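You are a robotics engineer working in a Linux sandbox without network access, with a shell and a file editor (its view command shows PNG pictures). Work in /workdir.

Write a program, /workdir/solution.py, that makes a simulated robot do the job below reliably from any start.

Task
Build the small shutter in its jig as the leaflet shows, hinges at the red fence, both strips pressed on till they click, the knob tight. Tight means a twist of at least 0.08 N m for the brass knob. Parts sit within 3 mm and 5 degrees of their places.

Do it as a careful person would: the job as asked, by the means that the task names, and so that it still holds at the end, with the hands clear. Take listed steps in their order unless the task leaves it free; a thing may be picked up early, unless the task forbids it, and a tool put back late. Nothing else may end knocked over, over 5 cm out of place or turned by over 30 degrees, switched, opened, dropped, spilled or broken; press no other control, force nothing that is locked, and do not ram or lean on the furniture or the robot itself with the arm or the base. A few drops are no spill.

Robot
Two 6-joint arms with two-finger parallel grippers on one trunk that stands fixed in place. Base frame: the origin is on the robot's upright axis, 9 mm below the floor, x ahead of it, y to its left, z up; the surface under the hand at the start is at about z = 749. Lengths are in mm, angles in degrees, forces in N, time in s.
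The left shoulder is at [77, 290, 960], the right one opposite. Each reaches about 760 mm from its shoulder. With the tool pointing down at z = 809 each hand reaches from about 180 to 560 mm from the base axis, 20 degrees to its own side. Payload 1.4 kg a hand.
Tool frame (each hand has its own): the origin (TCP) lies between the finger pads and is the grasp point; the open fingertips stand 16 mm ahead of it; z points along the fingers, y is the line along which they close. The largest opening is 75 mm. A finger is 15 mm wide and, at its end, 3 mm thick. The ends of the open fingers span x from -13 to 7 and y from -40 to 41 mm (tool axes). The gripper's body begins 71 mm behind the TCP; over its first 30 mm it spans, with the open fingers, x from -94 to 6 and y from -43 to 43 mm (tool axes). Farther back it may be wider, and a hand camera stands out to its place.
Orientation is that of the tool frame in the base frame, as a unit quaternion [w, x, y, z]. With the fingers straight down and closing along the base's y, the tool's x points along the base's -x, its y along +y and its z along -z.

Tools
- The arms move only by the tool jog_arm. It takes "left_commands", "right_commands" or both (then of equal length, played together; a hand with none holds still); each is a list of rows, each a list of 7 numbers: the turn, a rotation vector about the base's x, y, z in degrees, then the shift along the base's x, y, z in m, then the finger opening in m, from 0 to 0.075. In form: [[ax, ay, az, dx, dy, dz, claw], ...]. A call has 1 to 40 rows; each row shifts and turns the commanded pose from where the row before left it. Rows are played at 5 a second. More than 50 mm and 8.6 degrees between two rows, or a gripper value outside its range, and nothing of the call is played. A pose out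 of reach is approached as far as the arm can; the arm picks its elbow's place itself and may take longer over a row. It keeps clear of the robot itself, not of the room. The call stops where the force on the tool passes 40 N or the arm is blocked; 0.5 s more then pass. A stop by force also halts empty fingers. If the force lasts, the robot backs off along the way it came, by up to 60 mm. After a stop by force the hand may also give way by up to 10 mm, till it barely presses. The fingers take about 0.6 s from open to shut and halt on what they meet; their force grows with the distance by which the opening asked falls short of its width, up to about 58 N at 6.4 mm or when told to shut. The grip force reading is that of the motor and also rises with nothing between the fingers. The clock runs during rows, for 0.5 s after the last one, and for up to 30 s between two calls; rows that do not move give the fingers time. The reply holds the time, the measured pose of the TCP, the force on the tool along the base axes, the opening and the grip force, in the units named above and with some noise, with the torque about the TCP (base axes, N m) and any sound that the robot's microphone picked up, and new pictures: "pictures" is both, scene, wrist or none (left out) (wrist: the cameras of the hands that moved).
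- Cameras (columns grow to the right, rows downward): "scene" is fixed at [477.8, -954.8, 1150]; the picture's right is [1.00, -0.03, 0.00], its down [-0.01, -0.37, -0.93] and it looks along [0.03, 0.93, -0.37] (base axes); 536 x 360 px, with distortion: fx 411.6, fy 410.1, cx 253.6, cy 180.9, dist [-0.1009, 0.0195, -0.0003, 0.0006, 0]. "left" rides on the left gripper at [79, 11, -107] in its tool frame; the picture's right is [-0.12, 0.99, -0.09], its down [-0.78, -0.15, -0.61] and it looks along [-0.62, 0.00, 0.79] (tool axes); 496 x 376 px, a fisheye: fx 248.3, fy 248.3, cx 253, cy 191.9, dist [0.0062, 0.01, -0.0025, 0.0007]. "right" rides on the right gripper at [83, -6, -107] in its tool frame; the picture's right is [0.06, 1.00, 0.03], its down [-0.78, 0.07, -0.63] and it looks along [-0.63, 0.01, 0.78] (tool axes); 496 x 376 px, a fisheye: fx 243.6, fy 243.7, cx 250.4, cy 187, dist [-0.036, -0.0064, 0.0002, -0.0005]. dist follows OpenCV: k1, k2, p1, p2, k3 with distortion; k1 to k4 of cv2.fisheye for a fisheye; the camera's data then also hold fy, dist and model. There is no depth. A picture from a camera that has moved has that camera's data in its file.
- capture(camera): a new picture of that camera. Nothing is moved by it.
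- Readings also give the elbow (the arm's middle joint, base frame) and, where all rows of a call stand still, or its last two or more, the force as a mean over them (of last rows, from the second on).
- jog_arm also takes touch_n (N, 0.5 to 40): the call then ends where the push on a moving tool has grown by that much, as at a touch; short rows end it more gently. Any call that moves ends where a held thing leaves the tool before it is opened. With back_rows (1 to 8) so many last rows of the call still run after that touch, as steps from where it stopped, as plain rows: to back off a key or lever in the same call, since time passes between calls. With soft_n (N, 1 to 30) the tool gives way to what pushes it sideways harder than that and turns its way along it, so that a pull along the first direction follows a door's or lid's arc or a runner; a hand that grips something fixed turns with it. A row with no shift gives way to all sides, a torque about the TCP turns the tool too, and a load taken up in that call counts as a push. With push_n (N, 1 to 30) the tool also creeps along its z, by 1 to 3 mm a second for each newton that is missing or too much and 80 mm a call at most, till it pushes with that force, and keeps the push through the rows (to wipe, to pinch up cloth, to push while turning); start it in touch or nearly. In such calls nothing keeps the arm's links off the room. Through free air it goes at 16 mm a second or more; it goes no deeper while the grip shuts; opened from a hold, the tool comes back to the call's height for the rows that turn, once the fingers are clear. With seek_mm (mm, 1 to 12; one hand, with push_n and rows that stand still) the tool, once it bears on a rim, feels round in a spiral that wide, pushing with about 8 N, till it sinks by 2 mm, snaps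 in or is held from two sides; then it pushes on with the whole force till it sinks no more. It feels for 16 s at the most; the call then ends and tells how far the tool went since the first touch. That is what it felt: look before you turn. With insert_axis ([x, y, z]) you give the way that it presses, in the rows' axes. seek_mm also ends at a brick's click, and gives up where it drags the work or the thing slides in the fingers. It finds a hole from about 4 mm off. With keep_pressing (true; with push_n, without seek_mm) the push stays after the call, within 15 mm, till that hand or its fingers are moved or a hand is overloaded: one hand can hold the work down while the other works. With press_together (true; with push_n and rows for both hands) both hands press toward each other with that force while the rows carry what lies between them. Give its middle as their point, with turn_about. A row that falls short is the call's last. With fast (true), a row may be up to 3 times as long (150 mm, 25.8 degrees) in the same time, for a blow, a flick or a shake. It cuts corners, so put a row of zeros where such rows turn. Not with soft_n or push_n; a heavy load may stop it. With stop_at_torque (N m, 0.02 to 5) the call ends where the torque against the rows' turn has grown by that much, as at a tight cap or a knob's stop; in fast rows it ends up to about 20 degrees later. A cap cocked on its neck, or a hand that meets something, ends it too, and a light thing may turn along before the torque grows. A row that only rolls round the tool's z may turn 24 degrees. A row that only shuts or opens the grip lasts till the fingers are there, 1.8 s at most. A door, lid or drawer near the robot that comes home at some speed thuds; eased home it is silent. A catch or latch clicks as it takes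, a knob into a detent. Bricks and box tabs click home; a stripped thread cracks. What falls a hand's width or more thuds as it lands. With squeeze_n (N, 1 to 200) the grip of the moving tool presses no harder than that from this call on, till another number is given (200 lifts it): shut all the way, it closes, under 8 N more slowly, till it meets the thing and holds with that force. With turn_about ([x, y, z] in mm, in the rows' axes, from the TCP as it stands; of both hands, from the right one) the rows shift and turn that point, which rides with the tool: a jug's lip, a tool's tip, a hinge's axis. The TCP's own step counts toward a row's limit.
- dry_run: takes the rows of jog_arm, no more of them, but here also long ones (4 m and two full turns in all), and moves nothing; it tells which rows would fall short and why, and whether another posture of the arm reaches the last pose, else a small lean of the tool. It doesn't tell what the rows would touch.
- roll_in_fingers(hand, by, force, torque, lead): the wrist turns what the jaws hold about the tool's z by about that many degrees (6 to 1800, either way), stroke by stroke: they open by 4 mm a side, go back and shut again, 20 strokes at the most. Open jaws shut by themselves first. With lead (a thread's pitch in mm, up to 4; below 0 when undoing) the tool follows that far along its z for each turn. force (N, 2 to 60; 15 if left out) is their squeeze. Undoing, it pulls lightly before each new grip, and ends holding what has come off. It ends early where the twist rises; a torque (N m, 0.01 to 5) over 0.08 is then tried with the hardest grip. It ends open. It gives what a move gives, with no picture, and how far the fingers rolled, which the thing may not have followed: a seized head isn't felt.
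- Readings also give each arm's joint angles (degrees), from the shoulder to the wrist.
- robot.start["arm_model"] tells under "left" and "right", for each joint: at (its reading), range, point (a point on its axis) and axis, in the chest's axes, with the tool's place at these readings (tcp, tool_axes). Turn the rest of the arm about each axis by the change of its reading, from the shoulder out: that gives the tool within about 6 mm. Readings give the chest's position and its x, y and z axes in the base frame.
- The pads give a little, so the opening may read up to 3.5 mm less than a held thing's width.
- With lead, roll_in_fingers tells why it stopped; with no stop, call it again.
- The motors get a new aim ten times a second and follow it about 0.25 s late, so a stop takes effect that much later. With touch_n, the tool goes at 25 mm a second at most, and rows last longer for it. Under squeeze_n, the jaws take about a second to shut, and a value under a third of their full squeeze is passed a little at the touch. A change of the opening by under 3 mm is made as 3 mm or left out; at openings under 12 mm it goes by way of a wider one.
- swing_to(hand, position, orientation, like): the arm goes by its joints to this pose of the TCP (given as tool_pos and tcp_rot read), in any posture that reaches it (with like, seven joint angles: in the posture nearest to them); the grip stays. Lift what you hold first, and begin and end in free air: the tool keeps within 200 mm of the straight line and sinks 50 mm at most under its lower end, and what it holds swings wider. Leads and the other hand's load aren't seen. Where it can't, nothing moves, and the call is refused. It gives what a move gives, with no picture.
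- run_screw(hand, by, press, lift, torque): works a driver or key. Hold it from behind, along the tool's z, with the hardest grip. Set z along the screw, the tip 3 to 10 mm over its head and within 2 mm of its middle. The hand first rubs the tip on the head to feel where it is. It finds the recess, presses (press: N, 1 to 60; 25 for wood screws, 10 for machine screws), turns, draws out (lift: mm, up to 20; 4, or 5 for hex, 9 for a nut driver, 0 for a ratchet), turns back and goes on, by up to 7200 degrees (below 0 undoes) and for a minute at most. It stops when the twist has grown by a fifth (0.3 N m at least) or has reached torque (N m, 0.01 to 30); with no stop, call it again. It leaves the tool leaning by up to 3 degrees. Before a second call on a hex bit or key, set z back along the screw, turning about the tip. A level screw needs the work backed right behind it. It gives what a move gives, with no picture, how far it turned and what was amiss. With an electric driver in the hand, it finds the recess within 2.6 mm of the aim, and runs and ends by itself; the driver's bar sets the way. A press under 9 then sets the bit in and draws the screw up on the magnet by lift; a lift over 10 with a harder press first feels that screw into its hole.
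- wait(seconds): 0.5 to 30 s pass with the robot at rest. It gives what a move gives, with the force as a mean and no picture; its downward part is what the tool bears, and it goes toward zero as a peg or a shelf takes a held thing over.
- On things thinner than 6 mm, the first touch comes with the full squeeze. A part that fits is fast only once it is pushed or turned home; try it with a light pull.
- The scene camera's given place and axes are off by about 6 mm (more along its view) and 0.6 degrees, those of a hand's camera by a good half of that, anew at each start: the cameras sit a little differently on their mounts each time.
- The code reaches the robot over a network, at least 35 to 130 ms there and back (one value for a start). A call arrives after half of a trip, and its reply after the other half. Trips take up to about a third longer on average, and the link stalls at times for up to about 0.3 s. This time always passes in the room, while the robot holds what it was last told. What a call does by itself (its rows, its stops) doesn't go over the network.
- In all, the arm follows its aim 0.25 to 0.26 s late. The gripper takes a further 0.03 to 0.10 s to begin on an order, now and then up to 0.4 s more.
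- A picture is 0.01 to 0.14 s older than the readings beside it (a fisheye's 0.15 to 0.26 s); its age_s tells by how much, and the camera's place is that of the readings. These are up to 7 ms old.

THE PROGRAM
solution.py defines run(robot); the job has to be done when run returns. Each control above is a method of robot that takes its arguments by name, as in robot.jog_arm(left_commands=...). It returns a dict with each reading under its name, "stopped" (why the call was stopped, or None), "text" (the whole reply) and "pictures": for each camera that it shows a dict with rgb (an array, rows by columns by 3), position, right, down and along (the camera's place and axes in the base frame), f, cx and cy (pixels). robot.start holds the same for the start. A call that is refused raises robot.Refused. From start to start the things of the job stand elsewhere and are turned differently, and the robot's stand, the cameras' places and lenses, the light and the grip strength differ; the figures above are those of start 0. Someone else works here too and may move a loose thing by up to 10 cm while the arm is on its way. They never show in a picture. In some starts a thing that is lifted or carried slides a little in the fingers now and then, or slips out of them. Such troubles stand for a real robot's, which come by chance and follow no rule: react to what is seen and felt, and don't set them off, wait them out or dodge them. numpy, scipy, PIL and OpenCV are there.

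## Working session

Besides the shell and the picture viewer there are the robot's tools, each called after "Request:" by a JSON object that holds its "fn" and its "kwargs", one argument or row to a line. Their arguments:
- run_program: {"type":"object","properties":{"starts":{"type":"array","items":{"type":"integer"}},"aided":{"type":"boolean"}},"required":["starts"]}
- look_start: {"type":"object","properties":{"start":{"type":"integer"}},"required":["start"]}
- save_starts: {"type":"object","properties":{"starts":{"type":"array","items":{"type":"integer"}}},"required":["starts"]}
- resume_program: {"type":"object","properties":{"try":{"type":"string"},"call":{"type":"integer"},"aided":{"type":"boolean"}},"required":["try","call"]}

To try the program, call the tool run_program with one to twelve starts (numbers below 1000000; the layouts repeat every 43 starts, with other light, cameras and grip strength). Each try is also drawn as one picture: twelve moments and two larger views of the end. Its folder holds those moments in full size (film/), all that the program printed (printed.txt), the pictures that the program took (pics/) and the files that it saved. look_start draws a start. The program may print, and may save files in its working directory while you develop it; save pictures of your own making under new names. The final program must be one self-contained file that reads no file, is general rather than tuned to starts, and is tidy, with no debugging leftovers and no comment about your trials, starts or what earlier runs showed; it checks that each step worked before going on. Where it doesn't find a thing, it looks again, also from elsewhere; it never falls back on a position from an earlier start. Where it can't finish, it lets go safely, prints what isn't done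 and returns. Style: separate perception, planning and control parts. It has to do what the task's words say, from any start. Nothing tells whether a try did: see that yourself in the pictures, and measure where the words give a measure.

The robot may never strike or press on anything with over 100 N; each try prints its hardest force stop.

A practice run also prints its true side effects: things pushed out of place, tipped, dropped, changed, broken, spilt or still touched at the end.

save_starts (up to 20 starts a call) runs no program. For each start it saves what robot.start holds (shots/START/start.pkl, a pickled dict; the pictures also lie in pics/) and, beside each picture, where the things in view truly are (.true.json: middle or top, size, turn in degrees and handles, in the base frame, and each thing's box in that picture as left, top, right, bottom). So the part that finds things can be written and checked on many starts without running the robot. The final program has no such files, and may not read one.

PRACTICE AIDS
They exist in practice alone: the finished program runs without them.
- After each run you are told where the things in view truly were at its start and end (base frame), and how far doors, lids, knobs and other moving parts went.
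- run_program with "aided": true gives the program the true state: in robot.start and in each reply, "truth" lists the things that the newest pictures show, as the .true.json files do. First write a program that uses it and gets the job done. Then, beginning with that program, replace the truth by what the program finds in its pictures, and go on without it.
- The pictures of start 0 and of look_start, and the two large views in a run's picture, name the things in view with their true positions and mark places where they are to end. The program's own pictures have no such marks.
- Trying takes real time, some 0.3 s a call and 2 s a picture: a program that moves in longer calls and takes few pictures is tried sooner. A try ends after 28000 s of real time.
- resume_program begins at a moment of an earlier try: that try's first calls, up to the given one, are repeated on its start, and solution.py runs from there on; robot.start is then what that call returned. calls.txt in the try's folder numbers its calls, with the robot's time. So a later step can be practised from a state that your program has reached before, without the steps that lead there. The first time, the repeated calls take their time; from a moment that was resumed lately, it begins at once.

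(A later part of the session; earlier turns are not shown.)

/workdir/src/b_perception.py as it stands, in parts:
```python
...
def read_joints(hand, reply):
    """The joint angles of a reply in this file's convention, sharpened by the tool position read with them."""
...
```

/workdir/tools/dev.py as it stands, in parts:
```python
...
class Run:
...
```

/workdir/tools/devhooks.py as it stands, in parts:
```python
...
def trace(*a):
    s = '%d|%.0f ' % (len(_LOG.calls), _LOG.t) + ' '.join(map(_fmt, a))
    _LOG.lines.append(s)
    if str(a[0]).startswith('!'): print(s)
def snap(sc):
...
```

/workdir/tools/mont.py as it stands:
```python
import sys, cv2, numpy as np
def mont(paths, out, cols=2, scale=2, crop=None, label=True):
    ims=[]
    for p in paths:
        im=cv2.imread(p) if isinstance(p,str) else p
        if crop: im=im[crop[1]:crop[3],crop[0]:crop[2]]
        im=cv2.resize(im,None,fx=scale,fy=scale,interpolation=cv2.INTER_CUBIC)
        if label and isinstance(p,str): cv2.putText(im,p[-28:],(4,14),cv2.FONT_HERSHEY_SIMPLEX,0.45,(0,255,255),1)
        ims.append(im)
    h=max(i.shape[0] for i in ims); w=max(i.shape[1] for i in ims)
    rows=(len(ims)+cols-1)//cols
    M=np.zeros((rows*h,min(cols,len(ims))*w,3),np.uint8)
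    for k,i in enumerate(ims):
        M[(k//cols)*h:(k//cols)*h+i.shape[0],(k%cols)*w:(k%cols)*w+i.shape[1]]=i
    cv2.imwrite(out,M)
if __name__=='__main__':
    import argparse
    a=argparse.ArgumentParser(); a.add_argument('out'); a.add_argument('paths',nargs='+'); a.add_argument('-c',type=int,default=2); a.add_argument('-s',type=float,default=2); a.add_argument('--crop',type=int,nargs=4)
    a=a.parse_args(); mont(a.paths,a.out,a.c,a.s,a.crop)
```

Request:
{"fn": "run_program", "kwargs": {
  "starts": [0,1,2,3,4,5,6,7],
  "aided": true
}}

```text
start 0: the program ran to its end; ended at 722 s after 302 calls; force stops 0; side effects: shutter slat0 is still touched; picture: runs/026_start0/film.png
truly, at the start (base frame, mm): hinged stile middle [452.0, -217.0, 766.0], turned 15.0 degrees; studded stile middle [525.0, -274.0, 771.0], turned 17.0 degrees; cross rail middle [399.0, 507.0, 756.0], turned 117.0 degrees; cross rail middle [598.0, 373.0, 756.0], turned 50.0 degrees; louver slat middle [307.0, 419.0, 768.0], turned -82.0 degrees; louver slat middle [311.0, 390.0, 768.0], turned -82.0 degrees; louver slat middle [315.0, 361.0, 768.0], turned -82.0 degrees; louver slat middle [320.0, 332.0, 768.0], turned -82.0 degrees; louver slat middle [324.0, 303.0, 768.0], turned -82.0 degrees; louver slat middle [328.0, 274.0, 768.0], turned -82.0 degrees; louver slat middle [333.0, 246.0, 768.0], turned -82.0 degrees; louver slat middle [337.0, 217.0, 768.0], turned -82.0 degrees; two-hole strip middle [508.0, -460.0, 765.0], turned -180.0 degrees; three-hole strip middle [502.0, -386.0, 765.0], turned 7.0 degrees; brass knob middle [632.0, -160.0, 761.0], turned 42.0 degrees; strip rest middle [504.0, -422.0, 755.0], turned -86.0 degrees
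truly, at the end (base frame, mm): hinged stile middle [521.0, 11.0, 775.0], turned -84.0 degrees; studded stile middle [360.0, -5.0, 780.0], turned -85.0 degrees; cross rail middle [426.0, 138.0, 779.0], turned 95.0 degrees; cross rail middle [452.0, -131.0, 779.0], turned 96.0 degrees; louver slat middle [268.0, 468.0, 952.0], turned -50.0 degrees; louver slat middle [310.0, 393.0, 768.0], turned -81.0 degrees; louver slat middle [315.0, 364.0, 768.0], turned -81.0 degrees; louver slat middle [319.0, 336.0, 768.0], turned -81.0 degrees; louver slat middle [323.0, 307.0, 768.0], turned -81.0 degrees; louver slat middle [328.0, 278.0, 768.0], turned -81.0 degrees; louver slat middle [446.0, -65.0, 773.0], turned 95.0 degrees; louver slat middle [447.0, -92.0, 773.0], turned 95.0 degrees; two-hole strip middle [508.0, -460.0, 765.0], turned -180.0 degrees; three-hole strip middle [502.0, -386.0, 765.0], turned 7.0 degrees; brass knob middle [510.0, -333.0, 761.0], turned 93.0 degrees; slat rack middle [321.0, 321.0, 757.0], turned -81.0 degrees
; short by 5.0 mm and 0.0 degrees)"}
189|418 !reply jog_arm {'right hand out of reach, approached as far as the arm can': "row 7 (row 7: the arm would meet the robot's body; short by 7.0 mm and 1.0 degrees)"}
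189|418 !trouble the right arm met something
192|429 !reply jog_arm {'right hand out of reach, approached as far as the arm can': "row 3 (row 3: the arm would meet the robot's body; short by 11.0 mm and 0.0 degrees)"}
192|429 !trouble the right arm met something
195|439 !reply jog_arm {'right hand out of reach, approached as far as the arm can': "row 7 (row 7: the arm would meet the robot's body; short by 9.0 mm and 1.0 degrees)"}
195|439 !trouble the right arm met something
199|452 !reply jog_arm {'right hand out of reach, approached as far as the arm can': "row 7 (row 7: the arm would meet the robot's body; short by 5.0 mm and 0.0 degrees)"}
199|452 !trouble the right arm met something
202|462 !reply jog_arm {'right hand out of reach, approached as far as the arm can': "row 6 (row 6: the arm would meet the robot's body; short by 4.0 mm and 0.0 degrees)"}
202|462 !trouble the right arm met something
208|478 !reply jog_arm {'right hand out of reach, approached as far as the arm can': "row 3 (row 3: the arm would meet the robot's body; short by 5.0 mm and 0.0 degrees)"}
208|478 !trouble the right arm met something
211|489 !reply jog_arm {'right hand out of reach, approached as far as the arm can': "row 2 (row 2: the arm would meet the robot's body; short by 5.0 mm and 0.0 degrees)"}
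211|489 !trouble the right arm met something
301|718 !trouble out of reach of the left arm
301|718 !trouble out of reach of the left arm
301|718 !trouble out of reach of the left arm
301|718 !trouble out of reach of the left arm
301|718 !trouble out of reach of the left arm
301|718 !trouble out of reach of the left arm
301|718 !trouble out of reach of the left arm
301|718 !trouble out of reach of the left arm
301|718 !trouble out of reach of the left arm
301|718 !trouble out of reach of the left arm
301|718 !trouble out of reach of the left arm
301|718 !trouble out of reach of the left arm
301|718 !trouble out of reach of the left arm
301|718 !trouble out of reach of the left arm
301|718 !trouble out of reach of the left arm
Giving up: too many tries at one step.
Not done: slat 3 from the right, slat 4 from the right, slat 5 from the right, slat 6 from the right, slat 7 from the right, slat 8 from the right, two-hole strip, three-hole strip, knob.
calls 302 pics 101 cpu 99

start 1: the program ran to its end; ended at 419 s after 210 calls; force stops 0; side effects: shutter slat0 is still touched; picture: runs/026_start1/film.png
truly, at the start (base frame, mm): hinged stile middle [484.0, -210.0, 755.0], turned 178.0 degrees; studded stile middle [485.0, -108.0, 760.0], turned -168.0 degrees; cross rail middle [560.0, 511.0, 744.0], turned 90.0 degrees; cross rail middle [615.0, 149.0, 744.0], turned 18.0 degrees; louver slat middle [340.0, 514.0, 757.0], turned -81.0 degrees; louver slat middle [334.0, 483.0, 757.0], turned -81.0 degrees; louver slat middle [338.0, 452.0, 757.0], turned -81.0 degrees; louver slat middle [343.0, 421.0, 757.0], turned -81.0 degrees; louver slat middle [348.0, 391.0, 757.0], turned -81.0 degrees; louver slat middle [352.0, 360.0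, 757.0], turned -81.0 degrees; louver slat middle [357.0, 330.0, 757.0], turned -81.0 degrees; louver slat middle [365.0, 299.0, 757.0], turned -82.0 degrees; two-hole strip middle [602.0, -332.0, 753.0], turned 175.0 degrees; three-hole strip middle [597.0, -271.0, 753.0], turned -6.0 degrees; brass knob middle [610.0, 3.0, 750.0], turned 167.0 degrees; slat rack middle [345.0, 406.0, 745.0], turned -81.0 degrees
truly, at the end (base frame, mm): hinged stile middle [531.0, 107.0, 765.0], turned -83.0 degrees; studded stile middle [362.0, 85.0, 770.0], turned -83.0 degrees; cross rail middle [426.0, 237.0, 768.0], turned 97.0 degrees; cross rail middle [463.0, -46.0, 768.0], turned 97.0 degrees; louver slat middle [276.0, 486.0, 954.0], turned -51.0 degrees; louver slat middle [334.0, 482.0, 757.0], turned -81.0 degrees; louver slat middle [338.0, 452.0, 757.0], turned -81.0 degrees; louver slat middle [343.0, 421.0, 757.0], turned -81.0 degrees; louver slat middle [348.0, 391.0, 757.0], turned -81.0 degrees; louver slat middle [352.0, 360.0, 757.0], turned -81.0 degrees; louver slat middle [357.0, 329.0, 757.0], turned -81.0 degrees; louver slat middle [365.0, 299.0, 757.0], turned -82.0 degrees; two-hole strip middle [602.0, -332.0, 753.0], turned 175.0 degrees; three-hole strip middle [597.0, -271.0, 753.0], turned -6.0 degrees; brass knob middle [462.0, 441.0, 750.0], turned 141.0 degrees; slat rack middle [345.0, 406.0, 745.0], turned -81.0 degrees
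28|46 !survey 16 set()
164|335 !trouble the right cross rail didn't go in
207|409 !trouble out of reach of the left arm
209|413 !trouble out of reach of the left arm
209|413 !trouble out of reach of the left arm
209|413 !trouble out of reach of the left arm
209|413 !trouble out of reach of the left arm
209|413 !trouble out of reach of the left arm
209|413 !trouble out of reach of the left arm
209|413 !trouble out of reach of the left arm
209|413 !trouble out of reach of the left arm
209|413 !trouble out of reach of the left arm
209|413 !trouble out of reach of the left arm
209|413 !trouble out of reach of the left arm
209|413 !trouble out of reach of the left arm
209|413 !trouble out of reach of the left arm
209|413 !trouble out of reach of the left arm
Giving up: too many tries at one step.
Not done: slat 1 from the right, slat 2 from the right, slat 3 from the right, slat 4 from the right, slat 5 from the right, slat 6 from the right, slat 7 from the right, slat 8 from the right, two-hole strip, three-hole strip, knob.
calls 210 pics 77 cpu 26

start 2: the program ran to its end; ended at 537 s after 240 calls; force stops 0; side effects: shutter slat0 is still touched; picture: runs/026_start2/film.png
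truly, at the start (base frame, mm): hinged stile middle [622.0, 1.0, 749.0], turned 37.0 degrees; studded stile middle [665.0, -49.0, 754.0], turned 36.0 degrees; cross rail middle [378.0, 468.0, 738.0], turned 37.0 degrees; cross rail middle [478.0, 611.0, 738.0], turned -136.0 degrees; louver slat middle [163.0, 542.0, 751.0], turned -53.0 degrees; louver slat middle [181.0, 517.0, 751.0], turned -53.0 degrees; louver slat middle [199.0, 493.0, 751.0], turned -53.0 degrees; louver slat middle [214.0, 466.0, 751.0], turned -53.0 degrees; louver slat middle [236.0, 443.0, 751.0], turned -53.0 degrees; louver slat middle [254.0, 418.0, 751.0], turned -53.0 degrees; louver slat middle [273.0, 394.0, 751.0], turned -53.0 degrees; louver slat middle [293.0, 371.0, 751.0], turned -54.0 degrees; two-hole strip middle [731.0, -180.0, 748.0], turned -132.0 degrees; three-hole strip middle [682.0, -126.0, 748.0], turned -142.0 degrees; brass knob middle [715.0, 194.0, 744.0], turned 165.0 degrees; slat rack middle [227.0, 455.0, 739.0], turned -53.0 degrees
truly, at the end (base frame, mm): hinged stile middle [561.0, 236.0, 759.0], turned -58.0 degrees; studded stile middle [417.0, 145.0, 764.0], turned -58.0 degrees; cross rail middle [412.0, 310.0, 762.0], turned 122.0 degrees; cross rail middle [563.0, 70.0, 762.0], turned -58.0 degrees; louver slat middle [265.0, 480.0, 953.0], turned -53.0 degrees; louver slat middle [180.0, 518.0, 751.0], turned -54.0 degrees; louver slat middle [199.0, 493.0, 751.0], turned -54.0 degrees; louver slat middle [542.0, 104.0, 756.0], turned 122.0 degrees; louver slat middle [235.0, 445.0, 751.0], turned -54.0 degrees; louver slat middle [254.0, 419.0, 751.0], turned -54.0 degrees; louver slat middle [272.0, 394.0, 751.0], turned -54.0 degrees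; louver slat middle [293.0, 371.0, 751.0], turned -54.0 degrees; two-hole strip middle [731.0, -180.0, 748.0], turned -132.0 degrees; three-hole strip middle [682.0, -126.0, 748.0], turned -142.0 degrees; brass knob middle [387.0, 571.0, 744.0], turned 137.0 degrees; slat rack middle [226.0, 456.0, 739.0], turned -54.0 degrees
28|49 !survey 16 set()
155|341 !trouble the left cross rail didn't go in
237|521 !trouble out of reach of the left arm
239|531 !trouble out of reach of the left arm
239|531 !trouble out of reach of the left arm
239|531 !trouble out of reach of the left arm
239|531 !trouble out of reach of the left arm
239|531 !trouble out of reach of the left arm
239|531 !trouble out of reach of the left arm
239|531 !trouble out of reach of the left arm
239|531 !trouble out of reach of the left arm
239|531 !trouble out of reach of the left arm
239|531 !trouble out of reach of the left arm
239|531 !trouble out of reach of the left arm
239|531 !trouble out of reach of the left arm
239|531 !trouble out of reach of the left arm
239|531 !trouble out of reach of the left arm
Giving up: too many tries at one step.
Not done: slat 2 from the right, slat 3 from the right, slat 4 from the right, slat 5 from the right, slat 6 from the right, slat 7 from the right, slat 8 from the right, two-hole strip, three-hole strip, knob.
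calls 240 pics 82 cpu 27

start 3: the program ran to its end; ended at 534 s after 236 calls; force stops 0; side effects: shutter slat7 is still touched; picture: runs/026_start3/film.png
truly, at the start (base frame, mm): hinged stile middle [498.0, -204.0, 748.0], turned 2.0 degrees; studded stile middle [496.0, -265.0, 753.0], turned 0.0 degrees; cross rail middle [524.0, 266.0, 738.0], turned 5.0 degrees; cross rail middle [641.0, 420.0, 738.0], turned -50.0 degrees; louver slat middle [382.0, 427.0, 750.0], turned -83.0 degrees; louver slat middle [386.0, 397.0, 750.0], turned -83.0 degrees; louver slat middle [390.0, 366.0, 750.0], turned -83.0 degrees; louver slat middle [393.0, 336.0, 750.0], turned -83.0 degrees; louver slat middle [397.0, 306.0, 750.0], turned -83.0 degrees; louver slat middle [400.0, 276.0, 750.0], turned -83.0 degrees; louver slat middle [404.0, 246.0, 750.0], turned -83.0 degrees; louver slat middle [408.0, 216.0, 750.0], turned -83.0 degrees; two-hole strip middle [589.0, -418.0, 746.0], turned 167.0 degrees; three-hole strip middle [563.0, -473.0, 746.0], turned -12.0 degrees; brass knob middle [587.0, -92.0, 743.0], turned -37.0 degrees; slat rack middle [395.0, 321.0, 738.0], turned -83.0 degrees
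truly, at the end (base frame, mm): hinged stile middle [527.0, -21.0, 758.0], turned -89.0 degrees; studded stile middle [360.0, -25.0, 763.0], turned -89.0 degrees; cross rail middle [440.0, 116.0, 761.0], turned 91.0 degrees; cross rail middle [445.0, -163.0, 761.0], turned -89.0 degrees; louver slat middle [382.0, 428.0, 750.0], turned -83.0 degrees; louver slat middle [386.0, 398.0, 750.0], turned -83.0 degrees; louver slat middle [389.0, 369.0, 750.0], turned -83.0 degrees; louver slat middle [393.0, 339.0, 750.0], turned -83.0 degrees; louver slat middle [397.0, 309.0, 750.0], turned -83.0 degrees; louver slat middle [400.0, 279.0, 750.0], turned -83.0 degrees; louver slat middle [443.0, -122.0, 755.0], turned -89.0 degrees; louver slat middle [270.0, 459.0, 950.0], turned -51.0 degrees; two-hole strip middle [589.0, -418.0, 746.0], turned 167.0 degrees; three-hole strip middle [563.0, -473.0, 746.0], turned -12.0 degrees; brass knob middle [581.0, -91.0, 743.0], turned -39.0 degrees; slat rack middle [395.0, 323.0, 738.0], turned -83.0 degrees
26|45 !survey 15 set()
68|155 !trouble the studded stile didn't go in
235|529 !trouble out of reach of the left arm
235|529 !trouble out of reach of the left arm
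235|529 !trouble out of reach of the left arm
235|529 !trouble out of reach of the left arm
235|529 !trouble out of reach of the left arm
235|529 !trouble out of reach of the left arm
235|529 !trouble out of reach of the left arm
235|529 !trouble out of reach of the left arm
235|529 !trouble out of reach of the left arm
235|529 !trouble out of reach of the left arm
235|529 !trouble out of reach of the left arm
235|529 !trouble out of reach of the left arm
235|529 !trouble out of reach of the left arm
235|529 !trouble out of reach of the left arm
235|529 !trouble out of reach of the left arm
Giving up: too many tries at one step.
Not done: slat 2 from the right, slat 3 from the right, slat 4 from the right, slat 5 from the right, slat 6 from the right, slat 7 from the right, slat 8 from the right, two-hole strip, three-hole strip, knob.
calls 236 pics 81 cpu 51

start 4: the program ran to its end; ended at 863 s after 398 calls; force stops 0; side effects: shutter slat0 is still touched; picture: runs/026_start4/film.png
truly, at the start (base frame, mm): hinged stile middle [392.0, -392.0, 759.0], turned -1.0 degrees; studded stile middle [396.0, -482.0, 763.0], turned -9.0 degrees; cross rail middle [493.0, 152.0, 749.0], turned 171.0 degrees; cross rail middle [726.0, 120.0, 749.0], turned 18.0 degrees; louver slat middle [318.0, 302.0, 761.0], turned -74.0 degrees; louver slat middle [326.0, 274.0, 761.0], turned -74.0 degrees; louver slat middle [334.0, 246.0, 761.0], turned -74.0 degrees; louver slat middle [342.0, 218.0, 761.0], turned -74.0 degrees; louver slat middle [350.0, 190.0, 761.0], turned -74.0 degrees; louver slat middle [358.0, 162.0, 761.0], turned -74.0 degrees; louver slat middle [366.0, 134.0, 761.0], turned -74.0 degrees; louver slat middle [374.0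, 106.0, 761.0], turned -74.0 degrees; two-hole strip middle [399.0, -551.0, 758.0], turned 178.0 degrees; three-hole strip middle [375.0, -612.0, 758.0], turned 177.0 degrees; brass knob middle [523.0, -252.0, 754.0], turned -44.0 degrees; slat rack middle [346.0, 204.0, 749.0], turned -74.0 degrees
truly, at the end (base frame, mm): hinged stile middle [458.0, -170.0, 768.0], turned -95.0 degrees; studded stile middle [298.0, -155.0, 773.0], turned -95.0 degrees; cross rail middle [389.0, -29.0, 771.0], turned -95.0 degrees; cross rail middle [364.0, -296.0, 771.0], turned 84.0 degrees; louver slat middle [317.0, 413.0, 954.0], turned -68.0 degrees; louver slat middle [382.0, -94.0, 766.0], turned -95.0 degrees; louver slat middle [377.0, -148.0, 765.0], turned -95.0 degrees; louver slat middle [380.0, -122.0, 766.0], turned -95.0 degrees; louver slat middle [374.0, -175.0, 765.0], turned -95.0 degrees; louver slat middle [372.0, -203.0, 766.0], turned -95.0 degrees; louver slat middle [369.0, -230.0, 765.0], turned -95.0 degrees; louver slat middle [367.0, -257.0, 765.0], turned -95.0 degrees; two-hole strip middle [399.0, -551.0, 758.0], turned 178.0 degrees; three-hole strip middle [375.0, -612.0, 758.0], turned 177.0 degrees; brass knob middle [523.0, -252.0, 754.0], turned -44.0 degrees; strip rest middle [386.0, -580.0, 748.0], turned -104.0 degrees
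28|45 !survey 16 set()
117|232 !dragged [-142.31   85.54   -0.  ] [-156.8    85.86  -15.99] [-0.3, -0.4, 2.4]
120|243 !trouble out of reach of the left arm
397|859 !trouble out of reach of the left arm
397|859 !trouble out of reach of the left arm
397|859 !trouble out of reach of the left arm
397|859 !trouble out of reach of the left arm
397|859 !trouble out of reach of the left arm
397|859 !trouble out of reach of the left arm
397|859 !trouble out of reach of the left arm
397|859 !trouble out of reach of the left arm
397|859 !trouble out of reach of the left arm
397|859 !trouble out of reach of the left arm
397|859 !trouble out of reach of the left arm
397|859 !trouble out of reach of the left arm
397|859 !trouble out of reach of the left arm
397|859 !trouble out of reach of the left arm
397|859 !trouble out of reach of the left arm
Giving up: too many tries at one step.
Not done: slat 8 from the right, two-hole strip, three-hole strip, knob.
calls 398 pics 144 cpu 46

start 5: the program ran to its end; ended at 386 s after 186 calls; force stops 0; side effects: shutter slat0 is still touched; picture: runs/026_start5/film.png
truly, at the start (base frame, mm): hinged stile middle [419.0, -162.0, 754.0], turned 0.0 degrees; studded stile middle [518.0, -247.0, 759.0], turned -12.0 degrees; cross rail middle [459.0, 393.0, 744.0], turned 155.0 degrees; cross rail middle [614.0, 462.0, 744.0], turned 39.0 degrees; louver slat middle [302.0, 498.0, 756.0], turned -88.0 degrees; louver slat middle [303.0, 467.0, 756.0], turned -88.0 degrees; louver slat middle [304.0, 436.0, 756.0], turned -88.0 degrees; louver slat middle [305.0, 405.0, 756.0], turned -88.0 degrees; louver slat middle [306.0, 374.0, 756.0], turned -88.0 degrees; louver slat middle [307.0, 343.0, 756.0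], turned -88.0 degrees; louver slat middle [308.0, 312.0, 756.0], turned -88.0 degrees; louver slat middle [299.0, 281.0, 756.0], turned -88.0 degrees; two-hole strip middle [418.0, -392.0, 753.0], turned 179.0 degrees; three-hole strip middle [428.0, -321.0, 753.0], turned 177.0 degrees; brass knob middle [526.0, 141.0, 749.0], turned 171.0 degrees; slat rack middle [306.0, 390.0, 744.0], turned -88.0 degrees
truly, at the end (base frame, mm): hinged stile middle [465.0, 54.0, 764.0], turned -87.0 degrees; studded stile middle [294.0, 44.0, 769.0], turned -87.0 degrees; cross rail middle [370.0, 191.0, 768.0], turned 93.0 degrees; cross rail middle [385.0, -93.0, 768.0], turned 93.0 degrees; louver slat middle [270.0, 464.0, 951.0], turned -52.0 degrees; louver slat middle [303.0, 467.0, 756.0], turned -88.0 degrees; louver slat middle [304.0, 436.0, 756.0], turned -88.0 degrees; louver slat middle [305.0, 405.0, 756.0], turned -88.0 degrees; louver slat middle [306.0, 374.0, 756.0], turned -88.0 degrees; louver slat middle [307.0, 343.0, 756.0], turned -88.0 degrees; louver slat middle [308.0, 312.0, 756.0], turned -88.0 degrees; louver slat middle [299.0, 281.0, 756.0], turned -88.0 degrees; two-hole strip middle [418.0, -392.0, 753.0], turned 179.0 degrees; three-hole strip middle [428.0, -321.0, 753.0], turned 177.0 degrees; brass knob middle [526.0, 141.0, 749.0], turned 171.0 degrees; slat rack middle [306.0, 390.0, 744.0], turned -88.0 degrees
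truly, parts that move: left front window handle turns from 0 (shut) to 90 (open) degrees: 0 at the start, 0 to 0 on the way, 0 at the end
28|48 !survey 16 set()
141|294 !trouble the cross rail isn't where it should be
149|311 !search cross rail True [538.34 511.68 745.52]
185|383 !trouble out of reach of the left arm
185|383 !trouble out of reach of the left arm
185|383 !trouble out of reach of the left arm
185|383 !trouble out of reach of the left arm
185|383 !trouble out of reach of the left arm
185|383 !trouble out of reach of the left arm
185|383 !trouble out of reach of the left arm
185|383 !trouble out of reach of the left arm
185|383 !trouble out of reach of the left arm
185|383 !trouble out of reach of the left arm
185|383 !trouble out of reach of the left arm
185|383 !trouble out of reach of the left arm
185|383 !trouble out of reach of the left arm
185|383 !trouble out of reach of the left arm
185|383 !trouble out of reach of the left arm
Giving up: too many tries at one step.
Not done: slat 1 from the right, slat 2 from the right, slat 3 from the right, slat 4 from the right, slat 5 from the right, slat 6 from the right, slat 7 from the right, slat 8 from the right, two-hole strip, three-hole strip, knob.
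calls 186 pics 69 cpu 25

start 6: the program ran to its end; ended at 474 s after 226 calls; force stops 0; side effects: shutter slat7 is still touched; picture: runs/026_start6/film.png
truly, at the start (base frame, mm): hinged stile middle [407.0, -202.0, 767.0], turned 0.0 degrees; studded stile middle [406.0, -289.0, 772.0], turned 0.0 degrees; cross rail middle [484.0, 294.0, 756.0], turned 175.0 degrees; cross rail middle [625.0, 240.0, 756.0], turned 165.0 degrees; louver slat middle [322.0, 423.0, 769.0], turned -81.0 degrees; louver slat middle [329.0, 394.0, 769.0], turned -81.0 degrees; louver slat middle [334.0, 364.0, 769.0], turned -81.0 degrees; louver slat middle [338.0, 335.0, 769.0], turned -81.0 degrees; louver slat middle [343.0, 305.0, 769.0], turned -81.0 degrees; louver slat middle [347.0, 275.0, 769.0], turned -81.0 degrees; louver slat middle [352.0, 245.0, 769.0], turned -81.0 degrees; louver slat middle [356.0, 216.0, 769.0], turned -81.0 degrees; two-hole strip middle [479.0, -382.0, 764.0], turned -11.0 degrees; three-hole strip middle [471.0, -442.0, 764.0], turned -12.0 degrees; brass knob middle [542.0, -44.0, 762.0], turned 22.0 degrees; slat rack middle [341.0, 320.0, 757.0], turned -81.0 degrees
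truly, at the end (base frame, mm): hinged stile middle [461.0, -14.0, 776.0], turned 88.0 degrees; studded stile middle [301.0, -8.0, 781.0], turned -92.0 degrees; cross rail middle [387.0, 127.0, 780.0], turned 88.0 degrees; cross rail middle [379.0, -150.0, 780.0], turned 88.0 degrees; louver slat middle [322.0, 424.0, 769.0], turned -81.0 degrees; louver slat middle [329.0, 394.0, 769.0], turned -81.0 degrees; louver slat middle [334.0, 365.0, 769.0], turned -81.0 degrees; louver slat middle [338.0, 335.0, 769.0], turned -81.0 degrees; louver slat middle [343.0, 305.0, 769.0], turned -81.0 degrees; louver slat middle [347.0, 275.0, 769.0], turned -81.0 degrees; louver slat middle [352.0, 245.0, 769.0], turned -81.0 degrees; louver slat middle [264.0, 462.0, 960.0], turned -48.0 degrees; two-hole strip middle [479.0, -382.0, 764.0], turned -11.0 degrees; three-hole strip middle [471.0, -442.0, 764.0], turned -12.0 degrees; brass knob middle [542.0, -44.0, 762.0], turned 22.0 degrees; slat rack middle [341.0, 320.0, 757.0], turned -81.0 degrees
28|46 !survey 16 set()
31|66 !trouble the studded stile isn't where it should be
39|81 !search studded stile True [ 486.46 -299.24  767.31]
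93|194 !reply jog_arm {'stopped': 'stopped in row 4 (left hand): the held thing left the tool; the commanded pose is now the measured one', 'stopped in row 4 (left hand)': 'the held thing left the tool; the commanded pose is now the measured one'}
93|194 !trouble the left arm was stopped on its way
102|211 !search studded stile True [ 426.65 -229.26  765.07]
223|463 !trouble out of reach of the left arm
225|467 !trouble out of reach of the left arm
225|467 !trouble out of reach of the left arm
225|467 !trouble out of reach of the left arm
225|467 !trouble out of reach of the left arm
225|467 !trouble out of reach of the left arm
225|467 !trouble out of reach of the left arm
225|467 !trouble out of reach of the left arm
225|467 !trouble out of reach of the left arm
225|467 !trouble out of reach of the left arm
225|467 !trouble out of reach of the left arm
225|467 !trouble out of reach of the left arm
225|467 !trouble out of reach of the left arm
225|467 !trouble out of reach of the left arm
225|467 !trouble out of reach of the left arm
Giving up: too many tries at one step.
Not done: slat 1 from the right, slat 2 from the right, slat 3 from the right, slat 4 from the right, slat 5 from the right, slat 6 from the right, slat 7 from the right, slat 8 from the right, two-hole strip, three-hole strip, knob.
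calls 226 pics 75 cpu 39

start 7: the program ran to its end; ended at 624 s after 299 calls; force stops 0; side effects: shutter slat4 is still touched; picture: runs/026_start7/film.png
truly, at the start (base frame, mm): hinged stile middle [356.0, -453.0, 757.0], turned 159.0 degrees; studded stile middle [344.0, -352.0, 762.0], turned 170.0 degrees; cross rail middle [423.0, 218.0, 746.0], turned -7.0 degrees; cross rail middle [686.0, 22.0, 746.0], turned 80.0 degrees; louver slat middle [327.0, 319.0, 759.0], turned -98.0 degrees; louver slat middle [323.0, 289.0, 759.0], turned -98.0 degrees; louver slat middle [319.0, 259.0, 759.0], turned -98.0 degrees; louver slat middle [314.0, 229.0, 759.0], turned -98.0 degrees; louver slat middle [310.0, 199.0, 759.0], turned -98.0 degrees; louver slat middle [306.0, 169.0, 759.0], turned -98.0 degrees; louver slat middle [302.0, 138.0, 759.0], turned -98.0 degrees; louver slat middle [297.0, 108.0, 759.0], turned -98.0 degrees; two-hole strip middle [331.0, -604.0, 755.0], turned -7.0 degrees; three-hole strip middle [333.0, -547.0, 755.0], turned 172.0 degrees; brass knob middle [474.0, -174.0, 752.0], turned -60.0 degrees; slat rack middle [312.0, 214.0, 747.0], turned -98.0 degrees
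truly, at the end (base frame, mm): hinged stile middle [440.0, -143.0, 766.0], turned -98.0 degrees; studded stile middle [272.0, -119.0, 771.0], turned -98.0 degrees; cross rail middle [375.0, 8.0, 770.0], turned -98.0 degrees; cross rail middle [335.0, -270.0, 770.0], turned 82.0 degrees; louver slat middle [328.0, 319.0, 758.0], turned -98.0 degrees; louver slat middle [324.0, 289.0, 758.0], turned -98.0 degrees; louver slat middle [319.0, 259.0, 758.0], turned -98.0 degrees; louver slat middle [353.0, -144.0, 764.0], turned -98.0 degrees; louver slat middle [316.0, 422.0, 949.0], turned -66.0 degrees; louver slat middle [348.0, -173.0, 764.0], turned 82.0 degrees; louver slat middle [344.0, -201.0, 764.0], turned 82.0 degrees; louver slat middle [339.0, -229.0, 764.0], turned -98.0 degrees; two-hole strip middle [331.0, -604.0, 755.0], turned -7.0 degrees; three-hole strip middle [333.0, -547.0, 755.0], turned 172.0 degrees; brass knob middle [474.0, -174.0, 752.0], turned -60.0 degrees; strip rest middle [334.0, -576.0, 745.0], turned -96.0 degrees
26|45 !survey 15 {'knob'}
38|72 !survey 21 {'knob'}
50|93 !survey 27 set()
298|620 !trouble out of reach of the left arm
298|620 !trouble out of reach of the left arm
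298|620 !trouble out of reach of the left arm
298|620 !trouble out of reach of the left arm
298|620 !trouble out of reach of the left arm
298|620 !trouble out of reach of the left arm
298|620 !trouble out of reach of the left arm
298|620 !trouble out of reach of the left arm
298|620 !trouble out of reach of the left arm
298|620 !trouble out of reach of the left arm
298|620 !trouble out of reach of the left arm
298|620 !trouble out of reach of the left arm
298|620 !trouble out of reach of the left arm
298|620 !trouble out of reach of the left arm
298|620 !trouble out of reach of the left arm
Giving up: too many tries at one step.
Not done: slat 5 from the right, slat 6 from the right, slat 7 from the right, slat 8 from the right, two-hole strip, three-hole strip, knob.
calls 299 pics 116 cpu 41
```

```bash
cd /workdir; sed -i "s/    if str(a\[0\]).startswith('!'): print(s)/    if str(a[0]).startswith('!!') or a[0] == '!crash': print(s)/" tools/devhooks.py; for s in 1 5 3; do grep -B9 -m1 "trouble out of reach" runs/026_start$s/trace.txt; echo; done
```

```text
204|406 sight slat [37. 25. 31. 23.] [ 0.16  0.    0.    0.11 -0.25  0.  ]
204|406 sight slat [39. 27. 28. 23.] [ 0.28 -0.01  0.84 -0.02 -2.72 -0.04]
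204|406 lined 2.41 [ 1.69  1.26 -0.78  1.69  1.72  0.05] [0.32 0.27 0.55 0.6  0.35 0.18]
205|409 settle left 21.00 [ 0.11  0.44 -1.57] -0.20
207|409 fixed right 105/132 15/18 64/74 0/0 98/110
207|409 fixed left 50/105 178/243 108/117 22/34 42/53
207|409 sight slat [40. 23. 34. 23.] [ 0.15 -0.02  0.1   0.07 -0.24 -0.02]
207|409 sight slat [39. 27. 28. 24.] [ 0.39 -0.06  1.22 -0.11 -3.65 -0.08]
207|409 lined 2.29 [ 2.09 -0.05 -4.63  1.76 -0.87  5.26] [0.41 0.27 0.94 0.6  0.52 0.17]
207|409 !trouble out of reach of the left arm

180|373 settle left 121.00 [-1.62 -1.33  1.58] 0.14
181|373 fixed left 42/52 29/34 0/0 0/0 42/51
181|373 sight slat [42. 36. 12.  7.] [ 0.51 -0.4   0.05 -0.41 -0.    0.02]
181|373 sight slat [42. 35. 12.  8.] [ 0.66 -0.44  0.04 -0.42 -0.    0.01]
182|376 settle left 121.00 [ 0.01 -0.92  0.79] -0.18
183|379 down 0.77 [-0.15 -0.43 -0.75 -0.01 -0.09  0.25]
184|380 gripped 4.00 5.16 [-0.03 -0.51 -0.89  0.1  -0.13  0.17]
185|383 moves [np.float64(2.0)]
185|383 move slat 2.03 True left left False True
185|383 !trouble out of reach of the left arm

230|519 settle left 124.00 [ 0.75 -0.35  1.7 ] -0.03
231|519 fixed left 91/143 126/192 43/52 13/14 94/115 4/5
231|519 sight slat [42. 36. 27. 14.] [ 0.02 -0.5  -0.05 -0.7   0.02  0.33]
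231|519 sight slat [42. 36. 27. 16.] [ 9.42 -0.43 -0.03 -0.3   0.03  0.47]
232|522 settle left 125.00 [-0.33  0.82  1.14] -0.02
233|525 down 0.46 [ 0.91  0.7  -0.83 -0.17  0.24  0.19]
234|526 gripped 3.80 5.03 [ 0.69  0.18 -0.74 -0.04  0.19  0.08]
235|529 moves [np.float64(3.0)]
235|529 move slat 3.02 True left left False True
235|529 !trouble out of reach of the left arm
```

```bash
cd /workdir && cat > tools/sm.py <<'E'
"""sm.py RUNPREFIX: events of runs"""
import sys,glob,re
for d in sorted(glob.glob(f'/workdir/runs/{sys.argv[1]}*'),key=lambda d:(d.split('_start')[0],int(d.split('start')[1]))):
    try: L=open(d+'/trace.txt').read().split('\n')
    except OSError: print(d,'NO TRACE'); continue
    out=[];last=None
    for l in L:
        m=re.match(r'(\d+)\|\d+ !(.*)',l)
        if not m: continue
        t=m[2].replace('trouble the ','').replace("isn't where it should be",'LOST').replace('reply jog_arm ','')
        if re.match(r'survey 1\d set',t): continue
        if 'left the tool' in t: t='SLIP'
        t=re.sub(r"\{'(\w+) hand out of reach.*?: \"?'?row \d+ \(row \d+: (.*?);.*",r'\1: \2',t)
        t=re.sub(r'pressed (\w+)-hole strip',r'p\1',t)
        t=t[:110]
        if t==last: out[-1]+='*'
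        else: out.append(f'{m[1]} {t}')
        last=t
    if len(out)>16: out=out[:11]+['...']+out[-4:]
    P=open(d+'/printed.txt').read().strip().split('\n')
    print('==',d.split('/')[-1],'|',' '.join(p[:45] for p in P[-3:]));print('   ','; '.join(out))
E
python3 tools/sm.py 026_start0; grep -h " in \| sits " runs/026_start[0-3]/trace.txt | cut -d' ' -f2- | head -70
```

```text
== 026_start0 | Giving up: too many tries at one step. Not done: slat 3 from the right, slat 4 from  calls 302 pics 101 cpu 99
    185 right: the arm would meet the robot's body; 185 right arm met something; 186 right: the arm would meet the robot's body*; 189 right arm met something; 192 right: the arm would meet the robot's body; 192 right arm met something; 195 right: the arm would meet the robot's body; 195 right arm met something; 199 right: the arm would meet the robot's body; 199 right arm met something; 202 right: the arm would meet the robot's body; ...; 208 right arm met something; 211 right: the arm would meet the robot's body; 211 right arm met something; 301 trouble out of reach of the left arm**************
in hinged stile right 0.00 [ 0.4 -0.4 -0.4  0.4 -0.6  0.3]
sits hinged stile [101.  95. 359. 282.] [-0.  -0.2 -0.2 -0.  -0.2  0.1]
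in studded stile right 0.00 [ 0.2 -0.1  1.6  0.2  0.2  1.6]
sits studded stile [ 91.  85. 263. 238.] [-0.1 -0.1 -0.1 -0.1 -0.1  0. ]
in left cross rail left 0 [-0.9  1.   0.7 -0.9  0.9  0.1]
sits left cross rail [118. 114.  44.  41.] [-0.4  0.6  0.  -0.4  0.4 -0.1]
in right cross rail left 0 [-0.7  0.3  0.8 -0.7 -0.4  0.7]
sits right cross rail [105. 102.  35.  31.] [-0.2 -0.1 -0.  -0.2 -0.  -0. ]
in slat 1 from the right right -4 [-0.8 -0.2 -0.7 -0.8 -0.2 -1.5]
sits slat 1 from the right [55. 40.  7.  4.] [-0.2 -0.1 -0.  -0.2 -0.1 -0. ]
in slat 2 from the right right -4 [ 0.9  0.  -0.5  0.9  0.1 -0.7]
sits slat 2 from the right [74. 56.  5.  3.] [ 0.   0.2 -0.2  0.   0.2 -0.1]
in studded stile right 0.00 [-0.3  0.2 -0.3 -0.3 -0.  -0.7]
sits studded stile [101.  88. 278. 222.] [-0.2 -0.1 -0.1 -0.2  0.2 -0.1]
in hinged stile right 9.00 [-0.2  1.   1.1 -0.2  0.7 -0.2]
sits hinged stile [102.  99. 316. 260.] [ 0.3 -0.2 -0.   0.3 -0.3  0.1]
in left cross rail left 0 [-0.5  0.1  0.3 -0.5 -0.  -0.2]
sits left cross rail [119. 107.  48.  42.] [-0.3  0.  -0.  -0.3 -0.1 -0.1]
in right cross rail left 0 [ 1.8 -2.7 22.6  1.8 -2.3 20.1]
in right cross rail left 0 [-0.3 -0.5  1.2 -0.3 -0.9  1.4]
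sits right cross rail [132. 110.  43.  41.] [-0.3 -0.3 -0.1 -0.3 -0.4  0. ]
in studded stile left 0.00 [ 0.5  0.7 -0.5  0.5  0.8  0.3]
sits studded stile [ 86.  77. 263. 228.] [-0.1  0.  -0.1 -0.1 -0.2  0. ]
in hinged stile left 0.00 [ 0.2  0.3 -1.   0.2  0.9 -0.3]
sits hinged stile [100.  93. 330. 264.] [ 0.3  0.  -0.1  0.3  0.2 -0.1]
in left cross rail left 0 [ 0.5 -0.7 18.4 -0.3 -1.2  0.9]
in left cross rail left 0 [-0.4  0.7  0.9 -0.5 -0.3  1. ]
sits left cross rail [122. 112.  37.  34.] [-0.5  0.5  0.  -0.5  0.  -0.1]
in right cross rail left 0 [-0.5  0.5 -0.1 -0.5  0.2 -0.7]
sits right cross rail [98. 90. 24. 22.] [-0.3  0.1 -0.1 -0.3  0.1 -0.1]
in slat 1 from the right left -16 [ 0.8 -0.8  0.5  0.8 -1.2  1.6]
sits slat 1 from the right [39. 31.  3.  3.] [ 0.   0.1 -0.   0.   0.1 -0. ]
in studded stile left 0.00 [ 1.3  1.8  8.1  1.3  2.5 10. ]
in studded stile left 0.00 [-0.1 -1.6 -0.8 -0.1 -0.8 -0.6]
sits studded stile [ 88.  83. 260. 232.] [ 0.1 -0.3  0.   0.1 -0.4 -0.1]
in hinged stile right 3.00 [-0.3  0.1 -0.6 -0.3 -0.1 -0.1]
sits hinged stile [102.  97. 352. 279.] [-0.  -0.1 -0.  -0.  -0.2  0. ]
in left cross rail left 0 [ 0.   0.   2.2  0.  -0.2  2.1]
sits left cross rail [112. 103.  51.  46.] [ 0.2 -0.1 -0.   0.2 -0.1  0.1]
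in right cross rail left 0 [ 0.4 -0.8  0.1  0.4 -0.8  0.4]
sits right cross rail [123. 121.  41.  38.] [ 0.4 -0.4  0.1  0.4 -0.5 -0. ]
in slat 1 from the right right -4 [-1.   0.8 -0.4 -1.   1.2 -0.2]
sits slat 1 from the right [57. 44.  6.  6.] [-0.2  0.2 -0.1 -0.2  0.2 -0.1]
```

```bash
cd /workdir && grep "stile" runs/026_start6/trace.txt | grep -v "sight studded" | cut -c1-150 | head -70; python3 - <<'E'
exec(open('tools/dev.py').read())
R=Run('026_start0')
for i in (183,184,185,186,189):
    c=R.calls[i-1][2]
    if 'time_s' in c: print(i,read_joints('right',c),c['right_tool_pos'],read_joints('left',c),c['left_tool_pos'])
E
grep "^18[0-5]|" runs/026_start0/trace.txt | cut -c1-150
```

```text
28|46 guess hinged stile [ 478.36 -384.03  759.41] [163.    81.41 529.   210.62] 0.42 -19.37
28|46 guess hinged stile [ 477.65 -383.73  759.11] [166.    89.51 569.   199.4 ] 0.39 -41.84
28|46 guess studded stile [ 477.81 -383.85  759.11] [233.   137.95 519.   200.03] 0.45 -0.42
28|46 guess studded stile [ 477.7  -383.86  759.19] [197.    90.68 535.   218.67] 0.42 -20.05
28|46 guess hinged stile [ 392.49 -290.36  758.41] [151.    36.55 476.   122.33] 0.25 -123.27
28|46 guess hinged stile [ 408.65 -293.73  759.48] [139.    58.93 381.   171.7 ] 0.44 -3.37
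28|46 guess studded stile [ 409.44 -291.96  762.78] [167.    67.27 350.   146.85] 0.41 -18.53
28|46 guess studded stile [ 405.09 -290.75  759.18] [165.    44.32 488.   150.24] 0.30 -99.29
28|46 guess hinged stile [ 470.09 -436.35  759.28] [151.    59.51 478.   160.75] 0.35 -62.79
28|46 guess hinged stile [ 473.72 -437.43  758.64] [148.    27.79 564.   139.07] 0.23 -153.54
28|46 guess studded stile [ 472.97 -437.55  758.69] [185.    44.4  599.   120.28] 0.21 -188.11
28|46 guess studded stile [ 470.24 -436.46  759.31] [180.    77.45 551.   180.14] 0.35 -71.36
28|46 guess hinged stile [ 404.6  -205.73  760.24] [113.    52.69 459.   168.28] 0.39 -36.43
28|46 guess hinged stile [ 411.86 -206.66  762.24] [109.    53.02 346.   129.36] 0.40 -22.37
28|46 guess studded stile [ 405.99 -205.13  760.21] [138.    62.29 385.    89.5 ] 0.29 -83.56
28|46 guess studded stile [ 417.69 -205.67  760.71] [142.    62.09 378.    99.56] 0.31 -72.36
28|46 guess hinged stile [482.19 289.35 760.46] [196.    23.96 446.    42.59] 0.10 -222.36
28|46 guess hinged stile [482.19 289.35 760.46] [202.    22.96 699.    90.48] 0.13 -292.00
28|46 guess studded stile [482.19 289.35 760.46] [224.    30.33 616.    54.45] 0.10 -293.23
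28|46 guess studded stile [482.19 289.35 760.46] [225.    35.92 423.    45.27] 0.13 -210.41
28|46 guess hinged stile [ 474.69 -410.65  760.46] [110.     7.12 471.    39.81] 0.08 -214.51
28|46 guess hinged stile [ 474.69 -410.65  760.46] [108.     8.64 465.    51.87] 0.11 -197.34
28|46 guess studded stile [ 474.69 -410.65  760.46] [140.     7.74 492.    48.73] 0.09 -227.93
28|46 guess studded stile [ 474.69 -410.65  760.46] [152.    10.99 496.    54.47] 0.10 -226.13
28|46 guess hinged stile [627.19 176.85 760.46] [116.    15.22 324.    14.25] 0.07 -168.52
28|46 guess hinged stile [627.19 176.85 760.46] [118.    11.01 460.    45.18] 0.10 -203.91
28|46 guess studded stile [627.19 176.85 760.46] [133.     8.51 490.    29.15] 0.06 -242.70
28|46 guess studded stile [627.19 176.85 760.46] [141.    10.28 313.    23.02] 0.07 -171.00
28|46 guess hinged stile [ 392.5  -287.21  766.21] [153.    42.65 476.   146.51] 0.30 -93.89
28|46 guess hinged stile [ 409.02 -290.39  766.58] [140.    78.18 380.   265.12] 0.66 109.31
28|46 guess studded stile [ 409.03 -290.36  766.59] [167.   102.61 345.   241.5 ] 0.67 113.71
28|46 guess studded stile [ 404.69 -287.41  766.4 ] [166.    49.98 479.   183.23] 0.36 -57.04
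28|46 guess hinged stile [ 405.82 -201.64  766.51] [113.    70.42 456.   168.78] 0.42 -16.85
28|46 guess hinged stile [ 411.86 -204.14  766.63] [112.    77.   336.   208.19] 0.64 83.59
28|46 move studded stile 0.72 False right right False True
31|66 !trouble the studded stile isn't where it should be
39|81 guess studded stile [ 486.46 -299.24  767.31] [231.   226.54 622.   496.88] 0.85 339.57
39|81 guess studded stile [ 486.47 -299.19  767.31] [225.   165.87 593.   382.75] 0.67 180.53
39|81 !search studded stile True [ 486.46 -299.24  767.31]
39|81 move hinged stile 4.44 False right right False True
41|87 sight hinged stile [ 48.  30. 111.  58.] [ 0.4  -0.    0.   -0.   -0.02 -0.15]
41|87 sight hinged stile [ 48.  32. 111.  57.] [ 0.65  0.07  0.01 -0.   -0.03 -0.2 ]
43|90 sight hinged stile [ 49.  30. 106.  49.] [-0.23 -0.53  0.07 -0.02 -0.01 -0.04]
43|90 sight hinged stile [ 49.  32. 106.  51.] [-1.33 -0.68  0.06 -0.03 -0.03 -0.02]
49|105 move hinged stile 0.59 True right right False True
53|113 sight hinged stile [ 62.  42. 252. 148.] [-0.37 -0.09  1.57 -1.73 -0.16  0.08]
53|113 sight hinged stile [ 62.  42. 253. 147.] [-1.38 -0.1   1.67 -1.54 -0.18  0.13]
59|124 sight hinged stile [ 53.  37. 230. 134.] [-0.08  0.1  -0.19  0.8   0.01 -0.01]
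59|124 sight hinged stile [ 54.  37. 230. 145.] [ 0.27  0.11 -2.73  0.5   0.16  0.11]
63|129 sight hinged stile [ 53.  35. 209. 131.] [-0.03  0.09 -1.06  0.23 -0.15  0.09]
63|129 sight hinged stile [ 54.  37. 209. 131.] [ 0.86  0.07 -2.29  0.2  -0.45  0.09]
63|129 in hinged stile right 0.00 [ 0.2  1.  -0.9  0.2  0.8  0.1]
68|135 sight hinged stile [ 99.  74. 298. 196.] [ 0.07 -0.27  0.01  0.07 -0.09 -0.06]
68|135 sight hinged stile [ 76.  51. 293. 190.] [-0.15 -1.39  0.91 -0.17 -0.3  -0.2 ]
68|135 sits hinged stile [ 99.  74. 298. 196.] [ 0.1 -0.1 -0.2  0.1 -0.4  0.3]
68|135 move studded stile 16.80 False right right False False
77|155 move studded stile 16.40 True right right False False
83|168 move studded stile 10.11 False left left False True
92|192 move studded stile 0.83 True left left False True
102|211 guess studded stile [ 426.59 -229.34  765.09] [210.   169.71 713.   356.32] 0.57 110.68
102|211 guess studded stile [ 426.65 -229.26  765.07] [210.   197.64 437.   366.18] 0.87 272.67
102|211 !search studded stile True [ 426.65 -229.26  765.07]
102|211 move studded stile 7.51 False left left False True
118|248 move studded stile 1.06 True left left False True
130|269 in studded stile left -3.00 [-0.4  0.1  0.1 -0.4 -0.6  0.9]
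135|274 sits studded stile [ 84.  74. 211. 173.] [-0.5  0.2  0.  -0.5  0.1  0.1]
183 [69.39 67.8  23.08 64.17 32.5  55.2 ] [321.5, 227.8, 893.5] [39.75  9.59 96.99 73.51 -0.37 -0.11] [268.2, 474.3, 967.7]
185 [69.55 69.32 39.1  49.78 33.08 56.  ] [319.8, 224.4, 807.0] [39.75  9.58 97.   73.52 -0.37 -0.11] [268.1, 474.3, 967.7]
186 [69.54 69.39 38.01 50.72 33.09 56.  ] [320.2, 225.0, 811.4] [39.75  9.58 97.   73.52 -0.37 -0.11] [268.1, 474.3, 967.7]
189 [69.54 67.26 40.31 48.14 33.3  55.99] [322.7, 230.0, 822.8] [39.75  9.58 97.   73.52 -0.37 -0.11] [268.1, 474.3, 967.7]
181|382 fixed right 100/118 0/0 28/32 0/0
181|382 fixed left 31/67 219/273 85/93 26/37
181|382 sight cross rail [105. 102.  35.  31.] [-0.24 -0.08 -0.04 -0.01  0.    0.02]
181|382 sight cross rail [105. 100.  56.  47.] [ 0.14 -0.08 -0.66  0.14  0.04  0.27]
181|382 sits right cross rail [105. 102.  35.  31.] [-0.2 -0.1 -0.  -0.2 -0.  -0. ]
181|382 moves [np.float64(6.8), np.float64(7.3), np.float64(7.3), np.float64(7.3), np.float64(7.3), np.float64(7.3), np.float64(7.3), np.float64(7.3)]
181|382 move slat 6.76 False right right False True
184|404 fixed right 128/157 152/212 68/86 97/104 34/35
184|404 sight slat [36. 35.  3.  3.] [ 1.2   0.34  0.06 -0.02 -0.01 -0.12]
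184|404 sight slat [36. 34.  3.  3.] [ 2.    0.56 -0.03  0.   -0.01 -0.26]
185|406 !reply jog_arm {'right hand out of reach, approached as far as the arm can': "row 8 (row 8: the arm would meet the robot's body; short by 5.0 
185|406 stopped right None {'right hand out of reach, approached as far as the arm can': "row 8 (row 8: the arm would meet the robot's body; short by 
185|406 !trouble the right arm met something
```

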